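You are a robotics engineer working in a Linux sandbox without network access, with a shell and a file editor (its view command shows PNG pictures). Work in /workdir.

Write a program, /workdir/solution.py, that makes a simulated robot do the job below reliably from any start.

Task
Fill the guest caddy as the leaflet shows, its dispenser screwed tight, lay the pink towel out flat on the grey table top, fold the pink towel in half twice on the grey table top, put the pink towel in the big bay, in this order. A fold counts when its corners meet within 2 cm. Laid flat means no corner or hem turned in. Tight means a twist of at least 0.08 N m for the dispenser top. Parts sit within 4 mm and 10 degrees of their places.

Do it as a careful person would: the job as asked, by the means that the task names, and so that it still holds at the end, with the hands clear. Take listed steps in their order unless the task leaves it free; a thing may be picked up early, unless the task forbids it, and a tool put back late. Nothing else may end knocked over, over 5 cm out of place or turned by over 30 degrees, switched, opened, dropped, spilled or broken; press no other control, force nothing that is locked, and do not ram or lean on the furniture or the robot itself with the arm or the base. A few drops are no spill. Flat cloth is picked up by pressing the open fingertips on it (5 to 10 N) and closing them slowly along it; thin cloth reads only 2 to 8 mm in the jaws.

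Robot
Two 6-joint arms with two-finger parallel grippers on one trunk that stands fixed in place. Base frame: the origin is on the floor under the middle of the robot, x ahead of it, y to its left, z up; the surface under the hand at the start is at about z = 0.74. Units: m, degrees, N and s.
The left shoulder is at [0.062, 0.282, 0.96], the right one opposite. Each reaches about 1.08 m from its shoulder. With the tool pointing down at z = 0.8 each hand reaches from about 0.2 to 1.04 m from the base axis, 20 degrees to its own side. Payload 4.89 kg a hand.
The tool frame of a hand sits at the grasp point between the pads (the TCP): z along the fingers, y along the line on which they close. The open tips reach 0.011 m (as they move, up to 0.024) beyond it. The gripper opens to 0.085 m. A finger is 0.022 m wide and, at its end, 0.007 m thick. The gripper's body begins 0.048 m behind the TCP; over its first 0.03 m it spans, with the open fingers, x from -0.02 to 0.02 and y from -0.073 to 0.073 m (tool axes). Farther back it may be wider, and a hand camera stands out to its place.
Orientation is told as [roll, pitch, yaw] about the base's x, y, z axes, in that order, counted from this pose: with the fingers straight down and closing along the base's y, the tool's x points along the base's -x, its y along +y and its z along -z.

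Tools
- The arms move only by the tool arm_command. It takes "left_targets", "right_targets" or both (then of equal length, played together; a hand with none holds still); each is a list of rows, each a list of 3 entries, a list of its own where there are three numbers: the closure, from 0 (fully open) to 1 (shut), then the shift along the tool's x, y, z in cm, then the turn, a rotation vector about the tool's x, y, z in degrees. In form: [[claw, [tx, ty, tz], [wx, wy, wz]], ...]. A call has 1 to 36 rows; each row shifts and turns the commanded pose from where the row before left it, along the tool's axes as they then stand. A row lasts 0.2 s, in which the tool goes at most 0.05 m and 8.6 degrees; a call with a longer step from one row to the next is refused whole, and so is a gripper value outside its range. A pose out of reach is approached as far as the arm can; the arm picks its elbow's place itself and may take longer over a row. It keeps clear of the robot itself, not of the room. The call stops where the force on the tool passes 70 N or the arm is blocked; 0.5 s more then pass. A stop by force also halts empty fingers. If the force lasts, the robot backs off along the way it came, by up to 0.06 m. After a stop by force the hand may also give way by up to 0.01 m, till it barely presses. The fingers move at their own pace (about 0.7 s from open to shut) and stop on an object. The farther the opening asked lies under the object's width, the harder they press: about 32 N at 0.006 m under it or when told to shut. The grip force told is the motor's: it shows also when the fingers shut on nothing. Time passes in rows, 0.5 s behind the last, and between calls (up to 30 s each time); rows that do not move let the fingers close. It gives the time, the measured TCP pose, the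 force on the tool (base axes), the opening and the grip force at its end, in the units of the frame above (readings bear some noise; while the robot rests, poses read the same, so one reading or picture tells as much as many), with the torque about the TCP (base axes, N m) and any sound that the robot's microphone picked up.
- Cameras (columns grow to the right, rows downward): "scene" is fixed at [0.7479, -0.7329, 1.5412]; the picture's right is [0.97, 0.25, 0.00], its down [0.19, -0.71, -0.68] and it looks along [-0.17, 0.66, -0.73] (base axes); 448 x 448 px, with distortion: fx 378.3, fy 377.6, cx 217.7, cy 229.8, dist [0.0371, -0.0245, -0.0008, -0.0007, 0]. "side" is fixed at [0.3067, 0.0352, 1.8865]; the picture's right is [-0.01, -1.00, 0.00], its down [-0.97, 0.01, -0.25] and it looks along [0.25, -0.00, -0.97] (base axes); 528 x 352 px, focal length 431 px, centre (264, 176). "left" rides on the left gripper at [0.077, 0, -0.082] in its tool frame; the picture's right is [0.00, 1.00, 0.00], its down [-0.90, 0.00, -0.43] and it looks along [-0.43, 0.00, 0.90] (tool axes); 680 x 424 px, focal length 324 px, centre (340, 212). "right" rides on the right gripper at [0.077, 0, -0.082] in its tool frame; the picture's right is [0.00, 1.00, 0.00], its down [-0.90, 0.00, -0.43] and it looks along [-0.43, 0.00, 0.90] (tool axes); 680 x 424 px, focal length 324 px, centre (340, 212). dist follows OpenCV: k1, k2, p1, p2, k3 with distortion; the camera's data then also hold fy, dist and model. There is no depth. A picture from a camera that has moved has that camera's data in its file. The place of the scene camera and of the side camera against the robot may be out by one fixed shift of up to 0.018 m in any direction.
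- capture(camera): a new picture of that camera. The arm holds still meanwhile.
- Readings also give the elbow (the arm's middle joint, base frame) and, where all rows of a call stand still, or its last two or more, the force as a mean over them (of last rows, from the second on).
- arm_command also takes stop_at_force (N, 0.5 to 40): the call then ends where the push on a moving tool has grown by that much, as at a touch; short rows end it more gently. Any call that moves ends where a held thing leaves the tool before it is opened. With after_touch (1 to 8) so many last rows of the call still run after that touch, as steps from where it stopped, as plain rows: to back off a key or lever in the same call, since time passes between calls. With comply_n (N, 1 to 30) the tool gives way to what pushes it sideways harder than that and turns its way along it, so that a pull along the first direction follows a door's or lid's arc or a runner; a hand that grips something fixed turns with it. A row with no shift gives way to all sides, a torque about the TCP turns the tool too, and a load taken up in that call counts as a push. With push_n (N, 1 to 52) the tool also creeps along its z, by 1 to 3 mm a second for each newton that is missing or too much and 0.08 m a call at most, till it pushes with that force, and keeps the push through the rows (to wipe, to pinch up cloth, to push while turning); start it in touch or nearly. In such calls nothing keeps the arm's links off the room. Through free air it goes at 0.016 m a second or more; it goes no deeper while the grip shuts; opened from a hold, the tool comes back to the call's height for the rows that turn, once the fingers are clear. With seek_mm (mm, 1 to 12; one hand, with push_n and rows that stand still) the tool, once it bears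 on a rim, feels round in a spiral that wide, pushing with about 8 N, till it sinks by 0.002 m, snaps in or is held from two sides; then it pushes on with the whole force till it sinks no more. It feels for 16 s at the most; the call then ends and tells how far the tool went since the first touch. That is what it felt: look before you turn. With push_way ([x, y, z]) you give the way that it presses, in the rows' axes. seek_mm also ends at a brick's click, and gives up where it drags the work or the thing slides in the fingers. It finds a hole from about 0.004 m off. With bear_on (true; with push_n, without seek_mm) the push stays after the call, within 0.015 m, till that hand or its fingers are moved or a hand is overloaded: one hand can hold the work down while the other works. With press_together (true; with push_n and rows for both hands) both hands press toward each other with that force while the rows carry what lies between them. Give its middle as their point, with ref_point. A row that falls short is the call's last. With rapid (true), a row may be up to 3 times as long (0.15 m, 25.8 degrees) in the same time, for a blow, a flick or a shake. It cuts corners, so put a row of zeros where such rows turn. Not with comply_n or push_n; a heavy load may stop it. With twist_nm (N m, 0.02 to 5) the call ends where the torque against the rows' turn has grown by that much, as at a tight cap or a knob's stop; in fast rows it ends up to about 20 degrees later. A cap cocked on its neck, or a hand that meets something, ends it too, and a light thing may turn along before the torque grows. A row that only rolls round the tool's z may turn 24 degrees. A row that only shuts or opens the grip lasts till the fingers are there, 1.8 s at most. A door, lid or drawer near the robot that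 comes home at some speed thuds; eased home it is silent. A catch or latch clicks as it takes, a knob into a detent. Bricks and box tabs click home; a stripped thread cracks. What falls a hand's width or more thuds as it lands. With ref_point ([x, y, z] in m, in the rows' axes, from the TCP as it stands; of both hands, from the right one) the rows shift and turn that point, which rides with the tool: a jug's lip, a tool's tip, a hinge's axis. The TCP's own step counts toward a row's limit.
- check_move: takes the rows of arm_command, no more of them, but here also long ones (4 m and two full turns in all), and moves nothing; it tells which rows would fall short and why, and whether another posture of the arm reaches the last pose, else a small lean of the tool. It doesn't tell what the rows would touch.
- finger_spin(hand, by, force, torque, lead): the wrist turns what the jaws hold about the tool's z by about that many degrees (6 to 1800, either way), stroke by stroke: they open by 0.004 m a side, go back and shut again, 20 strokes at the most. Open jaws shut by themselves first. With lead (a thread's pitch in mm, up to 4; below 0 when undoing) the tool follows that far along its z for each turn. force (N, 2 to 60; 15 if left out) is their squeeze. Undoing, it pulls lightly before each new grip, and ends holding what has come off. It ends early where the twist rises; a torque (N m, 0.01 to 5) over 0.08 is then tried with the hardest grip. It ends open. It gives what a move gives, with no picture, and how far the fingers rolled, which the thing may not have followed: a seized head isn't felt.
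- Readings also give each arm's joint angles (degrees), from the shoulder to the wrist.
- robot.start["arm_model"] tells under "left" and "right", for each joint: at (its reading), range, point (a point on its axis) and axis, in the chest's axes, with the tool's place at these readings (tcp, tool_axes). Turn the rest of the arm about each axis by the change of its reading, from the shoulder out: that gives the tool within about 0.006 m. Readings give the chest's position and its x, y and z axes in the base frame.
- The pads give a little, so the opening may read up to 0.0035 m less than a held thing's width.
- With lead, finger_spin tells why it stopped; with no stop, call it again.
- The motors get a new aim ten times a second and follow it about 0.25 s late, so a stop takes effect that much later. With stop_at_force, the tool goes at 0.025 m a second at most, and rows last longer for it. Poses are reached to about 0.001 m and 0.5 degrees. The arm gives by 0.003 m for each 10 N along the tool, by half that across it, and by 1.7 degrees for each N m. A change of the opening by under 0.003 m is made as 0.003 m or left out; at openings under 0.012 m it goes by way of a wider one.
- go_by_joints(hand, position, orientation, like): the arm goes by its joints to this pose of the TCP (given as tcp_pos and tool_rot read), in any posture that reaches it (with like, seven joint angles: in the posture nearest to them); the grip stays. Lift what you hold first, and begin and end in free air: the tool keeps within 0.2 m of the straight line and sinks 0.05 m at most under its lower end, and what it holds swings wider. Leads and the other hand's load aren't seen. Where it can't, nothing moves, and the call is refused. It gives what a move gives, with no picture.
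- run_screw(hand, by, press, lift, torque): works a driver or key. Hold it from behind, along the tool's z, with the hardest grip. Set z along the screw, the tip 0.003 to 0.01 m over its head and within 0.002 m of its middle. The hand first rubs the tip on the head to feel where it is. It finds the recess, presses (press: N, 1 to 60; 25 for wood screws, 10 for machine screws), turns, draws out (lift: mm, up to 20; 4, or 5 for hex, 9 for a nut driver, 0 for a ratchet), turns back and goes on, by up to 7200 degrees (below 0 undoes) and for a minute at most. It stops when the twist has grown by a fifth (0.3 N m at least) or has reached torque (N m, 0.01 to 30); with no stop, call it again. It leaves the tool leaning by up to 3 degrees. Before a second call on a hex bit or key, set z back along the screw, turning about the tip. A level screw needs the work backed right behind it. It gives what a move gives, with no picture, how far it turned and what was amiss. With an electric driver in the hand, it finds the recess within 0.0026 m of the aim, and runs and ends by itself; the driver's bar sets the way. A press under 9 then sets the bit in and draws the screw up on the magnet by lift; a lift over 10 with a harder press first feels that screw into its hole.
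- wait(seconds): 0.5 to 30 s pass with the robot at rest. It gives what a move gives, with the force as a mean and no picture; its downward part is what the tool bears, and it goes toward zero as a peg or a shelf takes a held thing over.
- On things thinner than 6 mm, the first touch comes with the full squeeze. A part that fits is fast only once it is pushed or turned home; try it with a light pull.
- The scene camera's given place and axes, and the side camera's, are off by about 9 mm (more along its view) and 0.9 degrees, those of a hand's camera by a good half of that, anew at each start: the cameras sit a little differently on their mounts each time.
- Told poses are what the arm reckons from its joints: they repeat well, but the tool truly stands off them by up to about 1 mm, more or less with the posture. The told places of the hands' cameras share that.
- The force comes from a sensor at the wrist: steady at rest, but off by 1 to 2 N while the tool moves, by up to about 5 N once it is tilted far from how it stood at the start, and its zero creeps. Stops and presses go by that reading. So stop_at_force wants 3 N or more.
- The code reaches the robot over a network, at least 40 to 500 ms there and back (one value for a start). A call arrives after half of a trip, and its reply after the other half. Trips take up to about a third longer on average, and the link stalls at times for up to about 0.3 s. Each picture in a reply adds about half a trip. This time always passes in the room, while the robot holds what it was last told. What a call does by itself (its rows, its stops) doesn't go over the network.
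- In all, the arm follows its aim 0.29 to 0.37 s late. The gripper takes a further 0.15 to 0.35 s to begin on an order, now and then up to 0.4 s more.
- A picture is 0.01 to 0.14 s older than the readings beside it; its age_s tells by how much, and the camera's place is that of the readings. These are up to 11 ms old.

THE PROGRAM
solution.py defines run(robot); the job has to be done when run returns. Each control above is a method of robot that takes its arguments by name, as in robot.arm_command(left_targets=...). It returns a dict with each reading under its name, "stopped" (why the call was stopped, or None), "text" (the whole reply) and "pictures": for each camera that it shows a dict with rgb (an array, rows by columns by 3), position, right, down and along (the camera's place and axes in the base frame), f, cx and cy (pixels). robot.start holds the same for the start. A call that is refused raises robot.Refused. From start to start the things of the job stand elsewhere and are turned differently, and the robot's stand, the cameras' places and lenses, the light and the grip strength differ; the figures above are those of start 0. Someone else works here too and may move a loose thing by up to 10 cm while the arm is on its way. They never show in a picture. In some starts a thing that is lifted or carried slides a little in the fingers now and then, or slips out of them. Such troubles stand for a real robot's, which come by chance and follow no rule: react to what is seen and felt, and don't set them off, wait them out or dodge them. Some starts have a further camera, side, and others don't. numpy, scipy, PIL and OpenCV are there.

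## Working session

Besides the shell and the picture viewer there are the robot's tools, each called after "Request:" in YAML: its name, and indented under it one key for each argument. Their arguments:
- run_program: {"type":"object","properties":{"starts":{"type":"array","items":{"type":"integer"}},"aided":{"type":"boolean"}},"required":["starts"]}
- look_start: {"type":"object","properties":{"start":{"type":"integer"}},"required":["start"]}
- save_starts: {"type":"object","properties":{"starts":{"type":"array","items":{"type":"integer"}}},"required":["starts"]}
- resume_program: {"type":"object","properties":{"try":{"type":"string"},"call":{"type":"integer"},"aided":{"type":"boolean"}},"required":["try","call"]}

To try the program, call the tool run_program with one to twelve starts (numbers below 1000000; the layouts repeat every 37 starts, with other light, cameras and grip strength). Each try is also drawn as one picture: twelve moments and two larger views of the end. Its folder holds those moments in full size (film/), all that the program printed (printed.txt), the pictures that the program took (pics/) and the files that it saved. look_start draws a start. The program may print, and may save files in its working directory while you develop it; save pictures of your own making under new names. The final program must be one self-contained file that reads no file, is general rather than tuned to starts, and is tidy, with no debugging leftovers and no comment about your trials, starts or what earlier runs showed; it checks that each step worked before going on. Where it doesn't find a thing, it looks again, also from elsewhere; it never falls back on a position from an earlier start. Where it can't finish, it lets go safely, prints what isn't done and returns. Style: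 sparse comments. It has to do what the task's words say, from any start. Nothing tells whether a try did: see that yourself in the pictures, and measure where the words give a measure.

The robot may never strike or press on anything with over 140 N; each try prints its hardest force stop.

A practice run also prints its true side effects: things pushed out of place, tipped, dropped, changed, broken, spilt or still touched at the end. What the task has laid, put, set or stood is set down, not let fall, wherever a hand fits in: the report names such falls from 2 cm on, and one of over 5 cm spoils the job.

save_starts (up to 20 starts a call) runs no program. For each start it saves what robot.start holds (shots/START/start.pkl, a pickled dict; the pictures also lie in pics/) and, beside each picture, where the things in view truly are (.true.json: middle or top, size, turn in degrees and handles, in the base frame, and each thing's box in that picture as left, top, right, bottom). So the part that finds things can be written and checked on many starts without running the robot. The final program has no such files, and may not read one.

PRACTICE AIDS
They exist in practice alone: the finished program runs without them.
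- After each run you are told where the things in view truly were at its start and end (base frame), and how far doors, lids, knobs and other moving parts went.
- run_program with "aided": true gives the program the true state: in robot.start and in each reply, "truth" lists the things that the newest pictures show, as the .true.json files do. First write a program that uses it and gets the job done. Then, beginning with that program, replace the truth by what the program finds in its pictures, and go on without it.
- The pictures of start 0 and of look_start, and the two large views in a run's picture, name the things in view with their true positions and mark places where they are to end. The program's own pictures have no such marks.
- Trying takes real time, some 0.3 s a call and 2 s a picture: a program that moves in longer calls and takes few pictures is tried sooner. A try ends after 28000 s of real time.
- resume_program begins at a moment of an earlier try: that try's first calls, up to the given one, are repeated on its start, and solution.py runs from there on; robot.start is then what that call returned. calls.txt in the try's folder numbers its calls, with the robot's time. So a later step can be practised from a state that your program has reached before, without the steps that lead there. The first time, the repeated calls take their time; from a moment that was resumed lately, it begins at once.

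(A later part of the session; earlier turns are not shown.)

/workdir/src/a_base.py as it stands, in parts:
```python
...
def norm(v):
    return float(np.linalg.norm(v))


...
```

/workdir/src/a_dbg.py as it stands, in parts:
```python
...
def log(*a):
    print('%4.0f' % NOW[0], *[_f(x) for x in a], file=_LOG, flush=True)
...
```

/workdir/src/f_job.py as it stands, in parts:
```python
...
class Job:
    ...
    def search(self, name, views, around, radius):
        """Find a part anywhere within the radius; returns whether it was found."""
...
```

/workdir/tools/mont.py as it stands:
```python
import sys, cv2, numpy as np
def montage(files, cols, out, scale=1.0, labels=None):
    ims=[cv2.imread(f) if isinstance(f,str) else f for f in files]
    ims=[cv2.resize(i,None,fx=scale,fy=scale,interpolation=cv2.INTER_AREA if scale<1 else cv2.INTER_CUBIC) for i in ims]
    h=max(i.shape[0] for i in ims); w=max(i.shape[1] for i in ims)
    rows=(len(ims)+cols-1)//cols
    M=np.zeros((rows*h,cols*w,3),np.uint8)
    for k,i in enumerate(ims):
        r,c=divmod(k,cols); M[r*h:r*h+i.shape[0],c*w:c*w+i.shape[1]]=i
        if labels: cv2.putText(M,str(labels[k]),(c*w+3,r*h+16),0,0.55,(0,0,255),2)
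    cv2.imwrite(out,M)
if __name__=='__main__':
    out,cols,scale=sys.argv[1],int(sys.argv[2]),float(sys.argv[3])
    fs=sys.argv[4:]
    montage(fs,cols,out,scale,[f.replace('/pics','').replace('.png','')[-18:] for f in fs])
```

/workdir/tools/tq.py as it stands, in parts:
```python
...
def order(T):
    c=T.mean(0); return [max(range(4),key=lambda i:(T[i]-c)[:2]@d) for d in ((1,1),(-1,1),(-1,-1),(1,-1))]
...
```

```bash
cd /workdir; cat > tools/tq5.py <<'E'
import sys,re,glob,numpy as np
sys.path.insert(0,'/workdir/tools')
from tq import order
def allstages(d):
    out=[];T=None;cur=None;flat=None
    for l in open(d+'/log.txt'):
        m=re.search(r'  (T\w*) (\[\[.*?\]\])',l)
        if m:
            X=np.array(eval(m[2]))*1000; X[:,2]-=740
            if m[1]=='T':
                T=X
                if cur is not None and len(cur['peek'])>=2 and 'after' not in cur: cur['after']=X
            elif cur is not None and 'after' not in cur: cur['peek'].append(X)
        if 'FLAT' in l: flat=T; cur=None
        if ' pair ' in l and flat is not None: cur=dict(before=T,flat=flat,at={},peek=[],gap={},carry=[],open=0,t=l.split()[0],pair=l.split()[5:]); out.append(cur)
        if cur is None or 'after' in cur or len(cur['peek'])>=2: continue
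        m=re.search(r'  at (\w) (\S+)',l)
        if m and not cur['carry']: cur['at'][m[1]]=np.array(eval(m[2]))
        m=re.search(r'pinch (\S+) \S+ (\w) .*gap (\S+)',l)
        if m and not cur['carry']: cur['gap'][m[2]]=float(m[3]); cur['open']=int(m[1])
        m=re.search(r'carry (\w) .*gap (\S+)',l)
        if m: cur['carry'].append(float(m[2]))
    return out
def f2rows(runs):
  rows=[]
  for run in runs:
    for d in sorted(glob.glob(f'/workdir/runs/{run}_start*')):
      prev=None
      for a in allstages(d):
        fl,nl,nr,fr=order(a['flat']); L1,L2,L3,L4=nl,nr,fr,fl; B=a['before']
        if np.linalg.norm(B[L1]-B[L4])<200 or np.linalg.norm(B[L1]-B[L2])>40 or 'l' not in a['at']: continue
        p=max(a['at'].values(),key=lambda q:q[1])
        def off(i,j):
            d=(B[j]-B[i])[:2]; n=np.linalg.norm(d); return (p-(B[i]+B[j])/2)[:2]@d/n, (p-(B[i]+B[j])/2)[:2]@np.array([d[1],-d[0]])/n
        r=dict(run=run,s=d.split('start')[1],t=a['t'],open=a['open'],gap=a['gap'].get('l'),carry=a['carry'][:1],pair=a['pair'],again=prev is a['flat'],B=B[[L1,L2,L3,L4]]); prev=a['flat']
        (r['top'],r['ty']),(r['bot'],r['by'])=off(L1,L4),off(L2,L3)
        r['lt'],r['lb']=np.linalg.norm(B[L1]-B[L4]),np.linalg.norm(B[L2]-B[L3])
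        if 'after' in a:
            H=a['peek'][0]; r['h']=np.array([H[L2,2]-H[i,2] for i in (L1,L3,L4)]); A=a['after']; r['res']=np.array([A[i,0]-A[L2,0] for i in (L1,L3,L4)])
            r['max']=np.linalg.norm((A[:,None]-A[None])[...,:2],axis=2).max(); r['A']=A[[L1,L2,L3,L4]]
        rows.append(r)
  return rows
if __name__=='__main__':
  for r in sorted(f2rows(sys.argv[1:]),key=lambda r:(r['open']>55,r['top'])):
    print('%s %-3s %4s%s o%d top %5.1f bot %5.1f in %3.0f %3.0f len %3.0f %3.0f gap %4.1f %s %-10s'%(r['run'],r['s'],r['t'],'*' if r['again'] else ' ',r['open'],r['top'],r['bot'],r['ty'],r['by'],r['lt'],r['lb'],r['gap'],r['carry'],r['pair'][0][:8]),
      ('hang %3d %3d %3d res %3d %3d %3d sum %3d max %2d'%(*r['h'],*r['res'],r['res'][0]+r['res'][2]-r['res'][1],r['max'])) if 'res' in r else 'thin')
E
python tools/tq5.py 024 025 026 027 028 034
```

```text
024 33   252  o50 top -26.6 bot  -4.5 in  36  41 len 278 276 gap  4.8 [4.1] -79/-12    hang -74   0  -5 res  -7  44  85 sum  34 max 120
034 1   1001  o52 top  -0.5 bot   0.1 in  31  24 len 279 277 gap 10.4 [10.0] -91/-0/t   hang  -8   0 -17 res -23   7  -1 sum -31 max 31
034 34   798* o52 top   0.1 bot   2.6 in  35  33 len 256 271 gap 12.0 [10.7] -89/-12/   hang  -5  -2 -40 res -20   5 -24 sum -49 max 31
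034 34   763  o52 top   0.3 bot   6.6 in  35  36 len 278 277 gap  4.4 [4.4] -90/-12/   thin
034 1    632  o52 top   0.7 bot   2.6 in  30  26 len 278 277 gap  6.8 [4.8] -91/-0/t   thin
034 17  1217  o52 top   1.4 bot   2.4 in  30  26 len 277 279 gap  9.7 [9.2] -92/-0/t   hang  -4  -2 -22 res -20   6  -6 sum -32 max 26
034 6    622  o52 top   1.4 bot   3.5 in  30  25 len 277 276 gap 10.0 [9.2] -91/-0/t   hang  -5  -2 -21 res -17   5  -9 sum -31 max 22
034 13   590  o52 top   1.7 bot   0.7 in  32  23 len 279 276 gap  9.2 [8.7] -90/-0/t   hang  -3  -1 -19 res -16   5  -5 sum -26 max 26
034 6   1133  o52 top   1.8 bot   4.9 in  32  28 len 276 277 gap 10.8 [9.2] -91/-12/   hang  -1  -3 -34 res -11   4 -23 sum -38 max 31
034 1    677* o52 top   2.4 bot   3.1 in  32  28 len 266 271 gap 11.6 [10.0] -90/-0/t   hang  -5  -4 -27 res  -9   6 -14 sum -29 max 21
025 165  226  o50 top   2.5 bot  -0.1 in  28  24 len 276 276 gap  7.6 [7.6] -88/-0/t   hang -12   3 -13 res -25   5  -7 sum -37 max 30
028 14   623  o50 top   2.6 bot   4.2 in  32  25 len 279 277 gap  9.2 [8.4] -89/-0/t   hang  -4  -1 -23 res -15   6  -8 sum -29 max 24
026 202  174  o50 top   2.7 bot  -3.7 in  28  14 len 279 276 gap  7.6 [6.4] -90/-0/t   hang -24   2 -23 res  15 103  31 sum -57 max 132
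026 128  165  o50 top   3.3 bot  -1.8 in  28  15 len 279 276 gap  7.6 [6.0] -89/-0/t   hang -24   2 -27 res -35   8 -16 sum -59 max 48
034 27  1211  o52 top   3.4 bot   3.8 in  28  25 len 276 280 gap  9.9 [9.3] -90/-0/t   thin
027 165  229  o50 top   3.5 bot   4.6 in  30  23 len 277 277 gap  9.2 [8.7] -90/-0/t   hang   0   0 -22 res -16   6  -7 sum -29 max 25
028 5    527  o50 top   3.7 bot  -1.0 in  33  29 len 278 279 gap 12.7 [9.6] -88/-12/   hang   1  -1 -38 res  -9   6 -23 sum -38 max 33
026 17   227  o50 top   3.7 bot   3.9 in  29  17 len 279 278 gap 10.1 [9.7] -92/-0/t   hang -12   3  -7 res -32   5  -3 sum -40 max 39
034 6    946  o52 top   3.8 bot   3.5 in  33  26 len 277 278 gap  9.6 [9.2] -90/-12/   hang  -4  -1 -35 res -13   7 -23 sum -43 max 32
028 15   546  o50 top   3.8 bot  -1.9 in  37  32 len 278 276 gap  8.1 [7.5] -90/-12/   hang  -8   0 -21 res -17   6 -12 sum -35 max 28
028 21   568  o50 top   3.9 bot   2.2 in  33  32 len 278 276 gap 12.0 [10.3] -88/-12/   hang  -2  -2 -23 res -12   4 -13 sum -29 max 18
034 12   702  o52 top   4.1 bot  -2.5 in  33  34 len 279 277 gap  9.6 [9.0] -88/-12/   hang  -4  -4 -41 res -21   7 -23 sum -51 max 32
025 202  178  o50 top   4.2 bot  -1.8 in  27  17 len 279 276 gap  8.8 [7.6] -90/-0/t   hang -12   2 -18 res -22   6  -3 sum -31 max 28
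027 202  178  o50 top   4.2 bot   4.9 in  30  24 len 279 277 gap  4.8 [4.4] -91/-0/t   thin
025 70   183  o50 top   4.3 bot   5.2 in  28  18 len 279 278 gap  8.0 [7.6] -91/-0/t   hang -14   0 -12 res -35   8  -1 sum -44 max 46
027 54   154  o50 top   4.3 bot   6.7 in  31  31 len 278 277 gap  7.9 [6.0] -92/-12/   thin
028 16   626  o50 top   4.4 bot   8.3 in  30  27 len 278 277 gap  8.4 [6.5] -91/-0/t   thin
034 2    847  o52 top   4.4 bot   9.0 in  29  29 len 274 276 gap  7.7 [7.7] -89/-0/t   hang -21 -33 -51 res -37 -33 -43 sum -47 max 44
028 33   543  o50 top   4.5 bot  -3.4 in  32  34 len 279 278 gap  7.7 [7.7] -88/-12/   hang  -3  -4 -37 res -14   7 -20 sum -41 max 30
026 165  255  o50 top   4.5 bot   6.4 in  28  13 len 279 276 gap 10.1 [8.7] -89/-0/t   hang  -8  -4 -14 res -20   4  -3 sum -27 max 28
026 54   161  o50 top   4.6 bot  -1.1 in  26  15 len 279 277 gap  6.5 [4.3] -91/-0/t   hang -30   0 -27 res  18  95  40 sum -37 max 128
034 2    557  o52 top   4.6 bot   5.8 in  31  26 len 278 278 gap  9.9 [8.8] -89/-12/   hang  -3  -5 -24 res -13   4 -11 sum -28 max 18
025 17   197  o50 top   4.7 bot   0.7 in  29  18 len 279 277 gap 10.7 [9.2] -90/-0/t   hang -11   0 -14 res -22   1 -14 sum -37 max 25
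034 3    786  o52 top   4.7 bot  -1.7 in  32  30 len 277 277 gap  9.7 [8.7] -90/-12/   hang  -4  -1 -28 res -17   3 -18 sum -38 max 23
025 91   187  o50 top   4.8 bot   4.7 in  27  19 len 279 275 gap  8.3 [8.3] -92/-0/t   hang  -7   4  -7 res -25   7   4 sum -28 max 33
025 107  194  o50 top   4.9 bot   6.4 in  26  16 len 277 279 gap  8.6 [7.4] -89/-0/t   hang -12  -3 -14 res -29   4   2 sum -31 max 35
027 17   225  o50 top   5.0 bot   6.4 in  30  25 len 278 277 gap  8.4 [8.0] -90/-0/t   hang  -1  -5 -27 res -16   3 -11 sum -30 max 21
034 2   1158  o52 top   5.0 bot   0.2 in  30  28 len 277 279 gap  7.9 [7.3] -88/-0/t   hang  -2  -1 -34 res -14   5 -24 sum -43 max 32
025 90   216  o50 top   5.3 bot   1.2 in  28  20 len 279 277 gap 10.5 [8.8] -90/-0/t   hang  -8   4  -6 res -26   6   2 sum -30 max 33
027 16   225  o50 top   5.4 bot   2.7 in  33  27 len 278 277 gap  9.9 [9.1] -87/-12/   hang   1  -2 -27 res -11   5 -14 sum -30 max 21
025 16   165  o50 top   5.4 bot   2.3 in  28  14 len 279 278 gap 10.6 [9.1] -91/-0/t   hang -10   1 -21 res -19   1 -16 sum -36 max 23
025 54   173  o50 top   5.5 bot   1.2 in  28  18 len 279 278 gap  8.4 [7.7] -90/-0/t   hang  -9   3 -17 res -22   3 -17 sum -42 max 27
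027 90   157  o50 top   5.6 bot   2.0 in  30  22 len 278 276 gap 10.9 [8.8] -90/-0/t   hang   0  -3 -26 res -12   5 -12 sum -29 max 21
027 70   153  o50 top   5.8 bot   1.4 in  30  25 len 280 277 gap 10.8 [8.4] -90/-0/t   hang  -4  -7 -40 res -13   4 -25 sum -42 max 31
026 16   232  o50 top   5.9 bot   2.1 in  28  19 len 278 276 gap  9.5 [8.7] -93/-0/t   hang  -9   3 -16 res -25   5 -15 sum -45 max 31
024 90   190  o50 top   6.0 bot   8.1 in  11  28 len 280 275 gap  7.1 [6.8] -87/-0     hang -25 -30 -43 res -46 -31 -33 sum -48 max 46
027 54   192* o50 top   6.1 bot   6.1 in  34  33 len 264 273 gap  7.2 [4.8] -92/-12/   thin
025 33   179  o50 top   6.1 bot   3.9 in  27  18 len 277 278 gap 10.3 [9.1] -89/-0/t   hang -11   1  -9 res -28   4 -13 sum -45 max 33
028 17   685  o50 top   6.3 bot   2.8 in  18  31 len 279 278 gap 10.5 [9.2] -91/-0/t   hang  -1  -1 -25 res -14   5 -15 sum -34 max 21
027 128  158  o50 top   6.4 bot   1.1 in  34  25 len 279 276 gap 13.6 [9.7] -90/-12/   hang   0  -3 -46 res  -8   6 -34 sum -48 max 43
026 90   156  o50 top   6.7 bot   0.7 in  27  16 len 279 276 gap 10.9 [9.2] -90/-0/t   hang  -7   1 -17 res -19   3  -8 sum -30 max 23
028 0    492  o50 top   7.0 bot  -0.1 in  32  26 len 278 277 gap 10.1 [8.9] -90/-0/t   hang  -1  -3 -26 res -12   7 -13 sum -32 max 21
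027 107  221  o50 top   7.0 bot   7.3 in  30  23 len 279 276 gap  8.6 [8.2] -91/-0/t   hang  -1 -31 -45 res -13 -23 -27 sum -17 max 30
026 70   161  o50 top   7.2 bot   0.9 in  28  19 len 279 276 gap 12.4 [10.0] -91/-0/t   hang  -6   5 -10 res -20   5  -9 sum -34 max 26
027 33   179  o50 top   7.7 bot   0.6 in  30  23 len 277 275 gap 11.3 [8.9] -88/-0/t   hang   0  -5 -31 res -10   6 -18 sum -34 max 27
026 107  188  o50 top   7.9 bot   7.8 in  26  18 len 278 278 gap 10.5 [9.4] -90/-0/t   hang  -9   2 -14 res -23   6  -6 sum -35 max 29
024 165  200  o50 top   7.9 bot   5.8 in  26  17 len 278 275 gap 10.1 [9.2] -89/-0     hang  -9  -5 -15 res -23   1 -13 sum -37 max 27
027 53   277  o50 top   7.9 bot   9.4 in  32  27 len 278 276 gap  8.2 [7.4] -89/-12/   hang -21 -41 -65 res -31 -36 -52 sum -47 max 54
028 16   662* o50 top   8.2 bot  11.4 in  34  32 len 262 272 gap  9.9 [9.5] -89/-12/   hang -21 -37 -64 res -36 -33 -52 sum -55 max 56
026 33   188  o50 top   8.3 bot   8.3 in  26  17 len 277 277 gap  6.7 [4.8] -94/-0/t   hang -27  -2 -33 res  59 133  62 sum -12 max 142
026 53   228  o50 top   9.1 bot   8.0 in  27  16 len 278 274 gap 10.1 [9.4] -92/-0/t   hang -10  -3 -21 res -25   2 -16 sum -43 max 30
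024 54   194  o50 top  10.6 bot  -1.6 in  32  30 len 279 276 gap  8.4 [8.4] -88/-12    hang  -7   6 -15 res -19  12  -1 sum -32 max 33
027 54   228* o50 top  15.0 bot   5.4 in  36  32 len 254 273 gap 10.8 [8.9] -92/-12/   hang  18  -7 -63 res   6   2 -48 sum -44 max 55
034 3    977  o60 top  -0.6 bot   7.8 in  33  37 len 279 278 gap  9.1 [8.0] -93/-12/   hang -20  -6 -23 res -31   1 -10 sum -42 max 33
034 27   726  o60 top   1.5 bot   7.8 in  36  34 len 277 277 gap  8.4 [7.7] -93/-12/   hang -33 -38 -55 res -50 -31 -44 sum -63 max 52
034 12   897  o60 top   1.7 bot   8.4 in  34  36 len 278 276 gap 14.4 [9.9] -91/-12/   hang -18 -18 -37 res -26  -7 -15 sum -34 max 28
034 27   946  o60 top   1.9 bot   5.4 in  32  28 len 277 278 gap  7.1 [5.9] -91/-0/t   thin
034 27   984* o60 top   2.1 bot   5.0 in  32  28 len 269 273 gap  9.9 [9.3] -92/-0/t   hang  -1  -2 -39 res -15   6 -24 sum -45 max 34
034 33   579  o60 top   2.8 bot   7.9 in  34  32 len 277 279 gap 10.3 [8.9] -92/-12/   hang -24 -33 -48 res -38 -32 -42 sum -48 max 44
034 33   912  o60 top   2.9 bot   2.6 in  33  28 len 276 279 gap  8.4 [8.4] -89/-12/   hang  -3  -4 -37 res -15   4 -23 sum -42 max 31
024 17   227  o59 top   3.5 bot   9.4 in  22  26 len 279 275 gap  9.2 [8.4] -91/-0     hang -17 -28 -37 res -34 -34 -34 sum -34 max 34
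034 34   574  o60 top   3.7 bot  -5.1 in  30  29 len 278 274 gap 10.1 [9.7] -88/-12/   hang   0   3 -33 res  -9   7 -25 sum -41 max 34
034 34   986  o60 top   3.8 bot   3.2 in  28  23 len 277 279 gap 12.4 [11.1] -92/-0/t   hang  -2  -7 -41 res -14   3 -31 sum -48 max 36
034 34  1176  o60 top   3.9 bot   6.1 in  31  26 len 278 278 gap 10.5 [9.7] -92/-12/   hang -22 -40 -67 res -31 -31 -54 sum -54 max 63
034 17   670  o60 top   4.0 bot  10.1 in  32  33 len 278 277 gap  8.8 [8.0] -94/-12/   hang -22 -39 -60 res -47 -33 -49 sum -63 max 57
034 33  1104  o60 top   5.0 bot  12.2 in  32  32 len 276 277 gap 10.3 [9.1] -92/-12/   hang -24 -37 -51 res -31 -30 -37 sum -38 max 38
034 17   922  o60 top   5.1 bot   1.5 in  31  25 len 278 278 gap 10.1 [9.7] -91/-0/t   hang   2   1 -26 res -10   6 -13 sum -29 max 23
025 128  161  o68 top   6.0 bot  -0.2 in  29  18 len 279 276 gap 44.9 [] -90/-0/t   thin
034 3   1192  o60 top   7.3 bot  -0.8 in  31  32 len 277 277 gap 10.1 [8.4] -88/-12/   hang  -1   0 -44 res -13   8 -31 sum -52 max 40
024 16   195  o60 top  11.5 bot   0.6 in  30  29 len 279 275 gap 10.6 [10.3] -89/-12    hang  -7   0 -23 res -25   6 -21 sum -52 max 34
024 91   160  o60 top  15.2 bot   0.1 in  40  38 len 279 276 gap  8.9 [8.3] -88/-12    hang  -3   2 -20 res -15   4 -25 sum -44 max 33
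024 53   172  o60 top  28.9 bot   8.4 in  24  30 len 275 277 gap  8.6 [8.6] -96/-0     hang  12  -3 -44 res   1   5 -32 sum -36 max 39
```

```bash
cd /workdir; for s in 9 28; do tail -n 22 runs/034_start$s/log.txt | cut -c1-700; echo; done
```

```text
chest axes: [[1.0, 0.0, 0.0], [0.0, 1.0, 0.0], [0.0, 0.0, 1.0]]
 557 SHORT [array([ 0.03 ,  0.338, -0.045])] time_s: 566.5
left_tcp_pos: [0.257, -0.0743, 0.9194]
left_tool_rot: [60.9, -6.8, -11.1]
left_ft_force: [13.2, -9.1, 7.6]
left_torque: [0.16, -0.33, -0.51]
left_finger_gap: 0.0053
left_finger_force: 11.3
left_joint angles: [67.7, 42.0, 0.0, 71.6, 58.4, 122.0, 77.6]
left_elbow: [0.1621, 0.1538, 1.276]
right_tcp_pos: [0.4797, -0.1654, 0.9755]
right_tool_rot: [52.8, 5.1, 9.6]
right_ft_force: [-15.7, 8.4, -8.7]
right_torque: [-0.27, -0.41, 0.46]
right_finger_gap: 0.084
right_finger_force: 0.1
right_joint angles: [-8.4, 4.7, 0.0, 119.1, 97.5, 42.2, -27.3]
right_elbow: [0.095, -0.4181, 1.3839]
right hand out of reach, approached as far as the arm can: row 1 (row 1: the arm would meet the other arm; short by 0.038 m and 6.0 degrees)
right joints allow a turn about the tool's z of: [0.0, -140.0]
chest position: [-0.0002, -0.0001, 0.96]
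chest axes: [[1.0, 0.0, 0.0], [0.0, 1.0, 0.0], [0.0, 0.0, 1.0

chest axes: [[1.0, 0.0, 0.0], [0.0, 1.0, 0.0], [0.0, 0.0, 1.0]]
 571 SHORT [array([ 0.038,  0.288, -0.036])] time_s: 581.5
left_tcp_pos: [0.2589, -0.0736, 0.917]
left_tool_rot: [60.8, -6.0, -10.5]
left_ft_force: [-3.0, 3.0, 0.2]
left_torque: [-0.42, -0.07, -0.58]
left_finger_gap: 0.004
left_finger_force: 35.8
left_joint angles: [67.2, 42.3, 0.0, 71.4, 58.4, 121.5, 77.0]
left_elbow: [0.1639, 0.1529, 1.2739]
right_tcp_pos: [0.4884, -0.2152, 0.9839]
right_tool_rot: [46.1, 4.8, 7.5]
right_ft_force: [-1.5, 0.6, 0.4]
right_torque: [-0.11, -0.17, -0.13]
right_finger_gap: 0.0851
right_finger_force: 0.1
right_joint angles: [-12.6, 1.9, 0.0, 117.7, 96.0, 48.9, -27.0]
right_elbow: [0.0749, -0.416, 1.3849]
right hand out of reach, approached as far as the arm can: row 1 (row 1: the arm would meet the other arm; short by 0.032 m and 5.0 degrees)
right joints allow a turn about the tool's z of: [0.0, -140.0]
chest position: [0.0, -0.0002, 0.9602]
chest axes: [[1.0, 0.0, 0.0], [0.0, 1.0, 0.0], [0.0, 0.0, 1.0]
```

```bash
cd /workdir; for s in 9 28; do grep -n "FLAT" runs/034_start$s/log.txt | cut -c1-200; awk '/FLAT/{f=1} f' runs/034_start$s/log.txt | grep -v "_tool_rot\|_ft_\|_torque\|finger\|chest\|elbow" | cut -c1-260 | head -40; echo; done; python tools/mont.py 2>/dev/null; ls runs/034_start9/film
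```

```text
263: 527   O [0.39,-0.157] -1.2 [0.286,0.42] area 1.029 whole FLAT [0.248,-0.362]:0.8 [0.515,-0.371]:0.8 [0.528,0.05]:0.8 [0.257,0.046]:0.9
 527   O [0.39,-0.157] -1.2 [0.286,0.42] area 1.029 whole FLAT [0.248,-0.362]:0.8 [0.515,-0.371]:0.8 [0.528,0.05]:0.8 [0.257,0.046]:0.9
 527 pair 0.763 0.068 False -0/-12/t0/r60 -0/12/t0/r60
 548 pinch 47 c-1 l off [ 2.8 -0.4 -4.2] yaw -1 F [0.8,-1.6,7.6] gap 5.3 
 548   at l [273.6,-157.4,744.7]
 548 pinch 47 c-1 r off [-0.2 -0.4 -2.5] yaw -1 F [-0.5,-0.8,7.6] gap 8.4 
 548   at r [502.6,-159.5,746.4]
 549 carry l off [-0.3  1.3 -4.2] yaw -1 F [0.5,-1.0,-0.7] gap 5.3 
 549 carry r off [-0.6 -0.1 -3.3] yaw -1 F [0.3,-0.4,-0.3] gap 8.0 
 553 carry l off [-0.8 -1.   1.6] yaw -7 F [-1.9,-2.5,1.2] gap 4.9 
 553 carry r off [-1.6 -0.3  0.5] yaw 7 F [-0.2,-2.4,-2.0] gap 6.6 
 553   Tp [[0.505,0.07,0.77],[0.237,0.063,0.769],[0.229,0.071,0.78],[0.505,0.076,0.773]] 0.100 0.976 sides [0.268,0.016,0.276,0.007]
 553 SHORT [array([0.   , 0.14 , 0.148]), array([-0.   ,  0.129,  0.143])] time_s: 556.6
left_tcp_pos: [0.2526, -0.0722, 0.9174]
left_joint angles: [67.6, 41.9, 0.0, 71.9, 58.4, 121.0, 77.4]
left hand out of reach, approached as far as the arm can: row 12 (row 12: the arm would meet the other arm; short by 0.012 m and 0.0 degrees)
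right_tcp_pos: [0.4889, -0.0831, 0.9129]
right_joint angles: [-0.4, 17.6, 0.0, 121.4, 115.3, 31.7, -20.5]
left joints allow a turn about the tool's z of: [250.0, -90.0]
right joints allow a turn about the tool's z of: [190.0, -150.0]
 557 carry l off [  0.5 139.8 147.5] yaw -7 F [-1.4,-2.3,1.4] gap 4.9 
 557 carry r off [ -0.4 129.  143. ] yaw 7 F [-0.6,2.7,-0.9] gap 6.6 
 557 FAILED the towel was lost or caught (it fell short)
 557 SHORT [array([ 0.03 ,  0.338, -0.045])] time_s: 561.8
left_tcp_pos: [0.257, -0.0742, 0.9194]
left_joint angles: [67.6, 42.0, 0.0, 71.6, 58.4, 122.0, 77.6]
right_tcp_pos: [0.4797, -0.1654, 0.9755]
right_joint angles: [-8.5, 4.6, 0.0, 119.2, 97.5, 42.1, -27.3]
right hand out of reach, approached as far as the arm can: row 3 (row 3: the arm would meet the other arm; short by 0.037 m and 6.0 degrees)
right joints allow a turn about the tool's z of: [0.0, -140.0]
 557 SHORT [array([ 0.03 ,  0.338, -0.044])] time_s: 562.7
left_tcp_pos: [0.257, -0.0742, 0.9194]
left_joint angles: [67.7, 42.0, 0.0, 71.6, 58.4, 122.0, 77.6]
right_tcp_pos: [0.4797, -0.1654, 0.9755]
right_joint angles: [-8.4, 4.7, 0.0, 119.1, 97.5, 42.2, -27.3]
right hand out of reach, approached as far as the arm can: row 1 (row 1: the arm would meet the other arm; short by 0.041 m and 6.0 degrees)
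right joints allow a turn about the tool's z of: [0.0, -140.0]
 557 SHORT [array([ 0.03 ,  0.338, -0.044])] time_s: 563.6
left_tcp_pos: [0.257, -0.0743, 0.9194]
left_joint angles: [67.7, 42.0, 0.0, 71.6, 58.4, 122.0, 77.6]
right_tcp_pos: [0.4797, -0.1654, 0.9755]

278: 540   O [0.373,-0.157] -0.1 [0.287,0.42] area 1.014 whole FLAT [0.243,-0.366]:0.5 [0.517,-0.355]:0.9 [0.517,0.042]:0.9 [0.246,0.054]:0.8
 540   O [0.373,-0.157] -0.1 [0.287,0.42] area 1.014 whole FLAT [0.243,-0.366]:0.5 [0.517,-0.355]:0.9 [0.517,0.042]:0.9 [0.246,0.054]:0.8
 540 pair 0.729 0.072 False -0/-12/t0/r60 -0/12/t0/r60
 562 pinch 47 c-1 l off [ 2.4 -0.9 -4.4] yaw 0 F [0.5,0.1,7.5] gap 4.3 
 562   at l [265.1,-156.2,744.5]
 562 pinch 47 c-1 r off [-0.1  0.5 -4.4] yaw -0 F [-0.1,0.0,7.4] gap 4.9 
 562   at r [498.4,-154.8,744.5]
 564 carry l off [-1.   0.6 -4.3] yaw -0 F [0.7,0.2,-1.2] gap 4.3 
 564 carry r off [-0.8  0.1 -2.6] yaw -0 F [-0.4,0.9,-0.4] gap 4.9 
 568 carry l off [-1.  -0.2  0.6] yaw -7 F [-3.2,2.5,0.5] gap 4.0 
 568 carry r off [-0.7  0.1 -0. ] yaw 7 F [-1.7,-0.3,0.4] gap 4.9 
 568   Tp [[0.51,0.043,0.768],[0.242,0.056,0.767],[0.223,0.077,0.786],[0.498,0.072,0.771]] 0.110 0.969 sides [0.268,0.034,0.275,0.032]
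 568 SHORT [array([0.   , 0.139, 0.147]), array([-0.001,  0.129,  0.143])] time_s: 571.4
left_tcp_pos: [0.2589, -0.0738, 0.917]
left_joint angles: [67.2, 42.3, 0.0, 71.4, 58.4, 121.5, 77.1]
left hand out of reach, approached as far as the arm can: row 12 (row 12: the arm would meet the other arm; short by 0.011 m and 0.0 degrees)
right_tcp_pos: [0.4995, -0.0822, 0.913]
right_joint angles: [-0.2, 18.6, 0.0, 119.8, 115.5, 31.9, -20.0]
left joints allow a turn about the tool's z of: [250.0, -90.0]
right joints allow a turn about the tool's z of: [190.0, -150.0]
 571 carry l off [  0.3 139.  147.1] yaw -7 F [-3.1,3.1,0.5] gap 4.0 
 571 carry r off [ -0.6 129.2 143.1] yaw 7 F [-1.9,0.1,0.5] gap 4.9 
 571 FAILED the towel was lost or caught (it fell short)
 571 SHORT [array([ 0.038,  0.289, -0.036])] time_s: 576.5
left_tcp_pos: [0.2588, -0.0737, 0.917]
left_joint angles: [67.2, 42.3, 0.0, 71.4, 58.4, 121.5, 77.0]
right_tcp_pos: [0.4883, -0.2145, 0.984]
right_joint angles: [-12.5, 1.9, 0.0, 117.8, 96.2, 48.8, -26.9]
right hand out of reach, approached as far as the arm can: row 4 (row 4: the arm would meet the other arm; short by 0.035 m and 5.0 degrees)
right joints allow a turn about the tool's z of: [200.0, -140.0]
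 571 SHORT [array([ 0.038,  0.288, -0.036])] time_s: 577.4
left_tcp_pos: [0.2589, -0.0736, 0.917]
left_joint angles: [67.2, 42.3, 0.0, 71.4, 58.4, 121.5, 77.0]
right_tcp_pos: [0.4883, -0.2153, 0.9839]
right_joint angles: [-12.6, 1.9, 0.0, 117.7, 96.0, 48.9, -27.0]
right hand out of reach, approached as far as the arm can: row 1 (row 1: the arm would meet the other arm; short by 0.033 m and 5.0 degrees)
right joints allow a turn about the tool's z of: [0.0, -140.0]
 571 SHORT [array([ 0.038,  0.288, -0.036])] time_s: 578.4
left_tcp_pos: [0.2589, -0.0736, 0.917]
left_joint angles: [67.2, 42.3, 0.0, 71.4, 58.4, 121.5, 77.0]
right_tcp_pos: [0.4884, -0.2152, 0.9839]

00_0s.png
01_31s.png
02_60s.png
03_87s.png
04_118s.png
05_168s.png
06_226s.png
07_267s.png
08_334s.png
09_414s.png
10_516s.png
11_567s.png
```

```bash
cd /workdir; ls src tools; wc -l src/*.py; cat src/i_fold.py
```

```text
src:
a_base.py
a_dbg.py
b_arm.py
c_view.py
d_models.py
d_search.py
e_room.py
f_job.py
g_fill.py
g_outline.py
h_towel.py
i_fold.py
j_run.py
x_all.py
x_f1.py
x_fold.py
x_k.py
x_probe.py
x_res.py
x_state.py
x_towel.py

tools:
build.sh
data.py
dev.py
k.sh
mock.py
mont.py
pinches.py
pv.py
revive.py
startsmap.py
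t3.py
t4.py
t5.py
t6.py
t7.py
t8.py
t9.py
t_caddy.py
t_chk.py
t_chk2.py
t_corner.py
t_corner2.py
t_dims.py
t_find.py
t_miss.py
t_outline.py
t_p.py
t_parts.py
t_pk.py
t_pk2.py
t_plan.py
t_pump.py
tc.py
tf.py
tl.sh
tp.py
tq.py
tq2.py
tq3.py
tq4.py
tq5.py
tr.py
tv.py
    97 src/a_base.py
    57 src/a_dbg.py
   185 src/b_arm.py
   279 src/c_view.py
    50 src/d_models.py
   159 src/d_search.py
   153 src/e_room.py
   186 src/f_job.py
   265 src/g_fill.py
   132 src/g_outline.py
   378 src/h_towel.py
   238 src/i_fold.py
    38 src/j_run.py
    18 src/x_all.py
    38 src/x_f1.py
    23 src/x_fold.py
     1 src/x_k.py
    18 src/x_probe.py
    14 src/x_res.py
    18 src/x_state.py
    20 src/x_towel.py
  2367 total

# The least and the greatest size of the towel as it shows after one fold and after two.
PIECE, PACKET = ((0.27, 0.207), (0.296, 0.225)), ((0.138, 0.206), (0.165, 0.229))
SCOOP, STACK, MEET, TRIES = 22, 0.019, 0.0195, 8


def widest(*points):
    return max(norm((a - b)[:2]) for a, b in itertools.combinations(points, 2))


class Folding(Spreading):
    """Folding the towel and putting it away, with both hands on a fold."""

    def rate(self, hand, bite, stations):
        """The cost of a pinch that is to go through the stations, and the room that the arm takes there; or None."""
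        try:
            poses = [bite.pose(hand)] + [bite.carried(hand, *s) for s in stations]
        except Failed:
            return None
        poses.append(poses[-1] + (0.06 * UP - 0.03 * stations[-1][1]))
        rolls = [wrap(yaw_of(q.R) - hand.swing(q(0, 0, -0.24))) for q in poses]
        clouds = [q(gripper_cloud(gap)) for q, gap in zip(poses, [bite.opening] + [0.01] * (len(poses) - 3) + [0.035, 0.035])]
        room = min(self.room.clearance(c[c[:, 2] > TABLE + 0.033]) for c in clouds)
        plain = [rot(np.cross(bite.inward, UP) * bite.tilt)] + [rot(np.cross(w, UP) * bite.recline * share) for _, w, share in stations]
        leans = [angle(q.R[:, 2], R @ -UP) for q, R in zip(poses, plain)]
        eased = any(abs(lean - abs(bite.lean)) > 1 for lean, s in zip(leans[1:], stations) if bite.recline * s[2])
        if np.abs(np.diff(rolls)).max() > 120 or room < 0.002 or eased:
            return None
        cost = max(leans) ** 2 / 500 + np.ptp(leans) / 20 + (max(np.abs(rolls)) / 170) ** 2 + tightness(room, 0.012)
        return cost + (not hand.reaches(poses[-1])), [hand.balls(q) for q in poses]

    def pair(self, ends, way, stations, offset, opening, layers, tilt=0, recline=0):
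        """Pinches for the hands at two places, in which the arms manage the stations (middle, way, recline) together."""
        best = (99, None)
        for order in (ends, ends[::-1]):
            choices = [[], []]
            for found, h, p, q in zip(choices, self.hands, order, order[::-1]):
                own = [(m + rz(bearing(w) - bearing(way)) @ (p - q) / 2, w, share) for m, w, share in stations]
                for side, lean in itertools.product((90, -90), (0, 12, 24, 34, -12, -24)):
                    lean *= np.sign(np.cross(way, UP) @ (p - q))
                    for a, b in itertools.product((1, 0.5) if tilt else (1,), (1, 0.85, 0.7, 0.5, 0) if recline else (1,)):
                        bite = Bite(p, way, way, offset, bearing(way) + side, opening, layers, lean, tilt * a, recline * b)
                        rated = self.rate(h, bite, own)
                        if rated:
                            found.append((bite, rated[0] + 4 * (2 - a - b), rated[1]))
                            break
            for (a, first, one), (b, second, other) in itertools.product(*choices):
                if first + second < best[0]:
                    apart = min(distance(*balls) for balls in zip(one, other))
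                    cost = first + second + tightness(apart - 0.018, 0.03)
                    if apart > 0.02 and cost < best[0]:
                        best = (cost, {self.left: a, self.right: b})
                        note = (apart, order is ends)  #D
        if not best[1] and recline:
            return self.pair(ends, way, stations, offset, opening, layers, tilt, recline - np.clip(recline, -30, 30))
        if not best[1]:
            raise Failed('the hands cannot take the towel together')
        log('pair', best[0], *note, *['%.0f/%.0f/t%.0f/r%.0f' % (wrap(b.yaw), b.lean, b.tilt, b.recline) for b in best[1].values()])  #D
        return best[1]

    def shift(self, ends, way, lifting, laying, *bite):
        """Pinch the cloth at both ends of a line and take that line through stations that end on a surface."""
        self.take(self.pair(ends, way, lifting[1:] + laying[3::2], *bite))
        span = (self.tips(self.left) - self.tips(self.right)) * (1, 1, 0)
        span -= 0.002 * unit(span)
        for k, (stations, step) in enumerate(((lifting[:1], 0.025), (lifting[1:], 0.025), (laying, 0.014))):
            self.carry(*[{h: (m + h.sign * rz(bearing(w) - bearing(way)) @ span / 2, w, share) for h in self.hands}
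                         for m, w, share in stations], step=step)
            if k == 0 and self.left.bite.layers > 1 and self.left.gap < 0.0069:
                self.carry(*self.raised(self.hands, -0.022), step=0.012)
                raise Failed('a layer is not in the jaws')
            if len(stations) > 1: peek(self)  #D
        self.release(self.hands, cramped=bite[0] is not None)
        self.hover({})

    def relay(self, ends, way, inside, foot, level, hang, drag, ending, *bite):
        """Lift the cloth by a line till it hangs free, and lay it down again, trailing along level from the foot."""
        middle = at(sum(ends) / 2 + inside * way, TABLE)
        lifting = [(middle + z * UP, way, 0) for z in (0.03, 0.07, hang + 0.035)] + [(foot + 0.03 * level + (hang + 0.025) * UP, level, 1)]
        path = [(-0.025, hang + 0.01, 1), (0, hang - 0.002, 1), (0.7 * drag, hang - 0.012, 1), (0.7 * drag + 0.35 * hang, 0.8 * hang, 1)]
        path += [(0.7 * drag + 0.7 * hang, 0.48 * hang, ending[0])] + [(hang + drag - back, z, share) for back, z, share in ending[1:]]
        self.shift(ends, way, lifting, [(foot - d * level + z * UP, level, share) for d, z, share in path], *bite)
        self.spot = foot - (drag + hang / 2) * level

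    def halve(self, outline, foot, level, length, layers, P):
        """Lift the cloth by its middle line and lay both halves down together, their hems trailing this way."""
        tips = sorted((c.tip for c in outline.four()), key=lambda p: (p - outline.middle) @ np.cross(UP, level))
        ends = [(tips[0] + tips[1]) / 2, (tips[2] + tips[3]) / 2]
        along = unit(ends[1] - ends[0])
        way = np.cross(along, UP)
        ends = [p + s * along + P['bias'] * way for p, s in zip(ends, P['aside'])]
        hang, drag, low = length / 2 - 0.012, P['drag'], P['low']
        ending = (0.55, (0.3 * drag + 0.07 * hang, 0.17 * hang, 0), (0.2 * drag, low + 0.002, 0), (0, low, 0))
        self.relay(ends, way, 0, foot, level, hang, drag, ending, None, P['open'], layers, 0, P['recline'])

    def measure(self, corner, pitches):
        """The layers' corners near this pose: the uppermost, the foremost, the outermost and, seen from the side, the lowest."""
        seen = self.outline(self.left, corner.p, 0.235, corner.p[2], radius=0.2).stack(corner)
        self.loose = Pose(seen[0], corner.R)
        side = self.outline(self.left, corner.p, 0.27, corner.p[2] - STACK + 0.003, corner.yaw - 90, pitches, 0.2)
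        seen += (side.near(corner, 75) + corner.R @ (0.002, -0.0015, 0),)
        log('APART', 'bay' if corner.p[2] > 0.762 else 'table', widest(*seen) * 1000, (corner.inverse()(np.array(seen))[:, :2] * 1000).round(), true_corners(corner))  #D
        return seen

    def unfold(self, corner):
        """Take the folded towel by its uppermost corner, at this pose, and let it fall open."""
        hand, hems = self.left, -corner.R.T[:2]
        choices = [(a, 0.011 * a + 0.02 * b) for a, b in (hems, hems[::-1])]
        self.take({hand: self.handiest(hand, corner.p, unit(hems.sum(axis=0)), -LEFT, choices, V['peel'], corner.p[2])})
        self.carry(*self.raised([hand], 0.04), step=0.02)
        peek(self)  #D
        self.open_out(hand) if hand.gap < 0.0056 else self.drop()

    def spine(self, packet, opening):
        """Where to scoop the packet up: the ends of its back, the way to its hems, how deep the hold is, and how much then hangs."""
        pose, half = packet.box()
        way = pose.R[:, 0]
        ends = [at(pose.p - half[0] * way, TABLE) + s * (half[1] - 0.028) * pose.R[:, 1] for s in (1, -1)]
        deep = opening * math.cos(math.radians(SCOOP)) - 0.004
        return ends, way, deep, 2 * half[0] - deep + 0.008

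    def square(self, packet, foot):
        """Lift the packet by its back and lay it down again, which draws its lowest layer forward."""
        ends, way, deep, hang = self.spine(packet, V['sqo'])
        ending = (1, (0, 0.036, 1), (0.004, 0.026, 0.4), (0.007, 0.02, 0))
        self.relay(ends, way, deep, foot, AWAY, hang, 0.035, ending, -0.004 * way, V['sqo'], 4, SCOOP, V['sq'])

    def stow(self, packet, opening):
        """Lift the packet by its back, turn it, and draw it over the caddy's wall into the bay."""
        room, (ends, way, deep, hang) = self.room, self.spine(packet, opening)
        turned, middle, wall = -room.caddy.R[:, 1], sum(ends) / 2 + deep * way, room.caddy(-0.004, -0.1335, 0)
        high, above, turn = (hang + 0.035) * UP, wall + 0.06 * turned, wrap(bearing(turned) - bearing(way))
        lifting = [(middle + d * way + z, way, 0) for d, z in ((0, 0.03 * UP), (0.02, 0.07 * UP), (0.04, high))]
        lifting += [((1 - t) * (middle + 0.04 * way) + t * above + high, rz(t * turn) @ way, 0) for t in (0.33, 0.67, 1)]
        path = ((-0.045, hang + 0.02, 1), (-0.02, hang + 0.012, 1), (0.015, hang + 0.012, 1), (0.55 * hang, 0.02 + 0.65 * hang, 1), (hang, 0.052, 1),
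                (hang + 0.026, 0.044, 1), (hang + 0.022, 0.033, 0.4), (hang + 0.018, 0.026, 0))
        self.shift(ends, way, lifting, [(wall - d * turned + z * UP, turned, share) for d, z, share in path], -0.004 * way, opening, 4, SCOOP, V['bay'])

    def in_bay(self):
        """The pose of the packet's open corner in the bay."""
        caddy, z = self.room.caddy, TABLE + FLOOR + STACK
        towel = self.outline(self.left, caddy(0, BAY_Y - 0.02, 0), 0.4, z, radius=0.3)
        points = caddy.inverse()(towel.points)
        inside = (np.abs(points[:, :2] - (0, BAY_Y)) < (0.135, 0.101)).all(axis=1)
        log('stowed', inside.mean(), towel.share, points.min(axis=0), points.max(axis=0))  #D
        if inside.mean() < 0.85 or not 0.22 < towel.share < 0.34:
            raise Failed('the towel does not lie in the bay')
        return Pose(towel.tip(caddy.R @ heading(-45)).tip + caddy.R @ (-0.003, 0.006, 0), caddy.R @ rz(-90))

    def behold(self, folds):
        """The whole outline of the folded towel, looked for from farther off if it is not where it was laid."""
        z = CLOTH + 0.004 * folds
        try:
            towel = self.outline(self.right, self.spot, 0.56 - 0.1 * folds, z)
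        except Failed:
            towel = None
        if not (towel and towel.whole):
            self.spot = self.outline(self.right, self.centre, 0.56, z).middle
            towel = self.outline(self.right, self.spot, 0.58 - 0.1 * folds, z)
        return towel

    def open_corner(self, towel, height):
        """The pose of the folded towel's far left corner."""
        pose = towel.box()[0]
        return Pose(at(towel.tip(pose.R @ heading(45)).tip - pose.R @ (0.006, 0.003, 0), TABLE + height), pose.R)

    def fold(self, foot):
        """Lay the towel flat and fold it twice; returns the packet."""
        x, y, _ = self.centre
        self.halve(self.spread(), vec(x, y + 0.18, TABLE), LEFT, LONG, 1, V['f1'])
        towel = self.behold(1)
        for _ in range(2):
            if not towel.is_oblong(*PIECE):
                break
            try:
                self.halve(towel, foot, AWAY, SHORT, 2, V['f2'])
                return self.behold(2)
            except Failed as trouble:
                print(f'towel: {trouble}')
                log('FAILED', trouble)  #D
                self.drop(in_place=True)
            towel = self.behold(1)
        if towel.share < 0.6:
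            self.loose = self.open_corner(towel, 0.006)
        raise Failed('the first fold does not lie well')

    def trim(self, packet, foot, enough):
        """Lay the packet anew as long as that may bring its corners together; returns it and how far they are apart."""
        for k in range(4):
            self.loose = corner = self.open_corner(packet, STACK)
            if not packet.is_oblong(*PACKET):
                raise Failed('the second fold does not lie well')
            top, front, side, bottom = self.measure(corner, (-33, -22, -10))
            apart = widest(top, front, side, bottom)
            if apart < enough or k == 3 or widest(top, front) > enough + 0.006 or (front - bottom) @ corner.R[:, 0] < 0.007:
                return packet, apart
            self.loose = None
            self.square(packet, foot - 0.015 * AWAY)
            packet = self.behold(2)

    def put_in(self, packet):
        """Stow the packet; returns how far its corners are apart then."""
        self.loose = None
        for view in self.views(self.left, self.room.caddy(0, BAY_Y - 0.03, 0), 0.3):
            self.track_caddy(self.left, view)
        self.stow(packet, V['sto'])
        return widest(*self.measure(self.in_bay(), (-8, 0, 8)))

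    def put_away(self):
        """Lay the towel flat, fold it twice and stow it; whenever its corners do not meet, open it and begin anew."""
        foot = vec(min(self.far - 0.03, max(self.centre[0] + 0.15, 0.66)), self.centre[1] + 0.04, TABLE)
        self.loose = None
        for left in range(TRIES, 0, -1):
            if NOW[0] > V.get('limit', 1e9): break  #D
            attempt(left)  #D
            try:
                self.reopen()
                packet, apart = self.trim(self.fold(foot), foot, MEET)
                if apart < MEET + V.get('lax', 0) or left == 1:
                    apart = max(apart, self.put_in(packet))
                    if apart < MEET + V.get('never', 0):
                        return
                raise Failed(f'its corners lie {apart * 1000:.0f} mm apart')
            except Failed as trouble:
                print(f'towel: {trouble}')
                log('FAILED', trouble)  #D
                self.drop()
        raise Failed('the towel is not folded well and in the bay')

    def reopen(self):
        try:
            if self.loose:
                self.unfold(self.loose)
        except Failed as trouble:
            print(f'towel: {trouble}')
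            log('FAILED', trouble)  #D
            self.drop()
        self.loose = None
```

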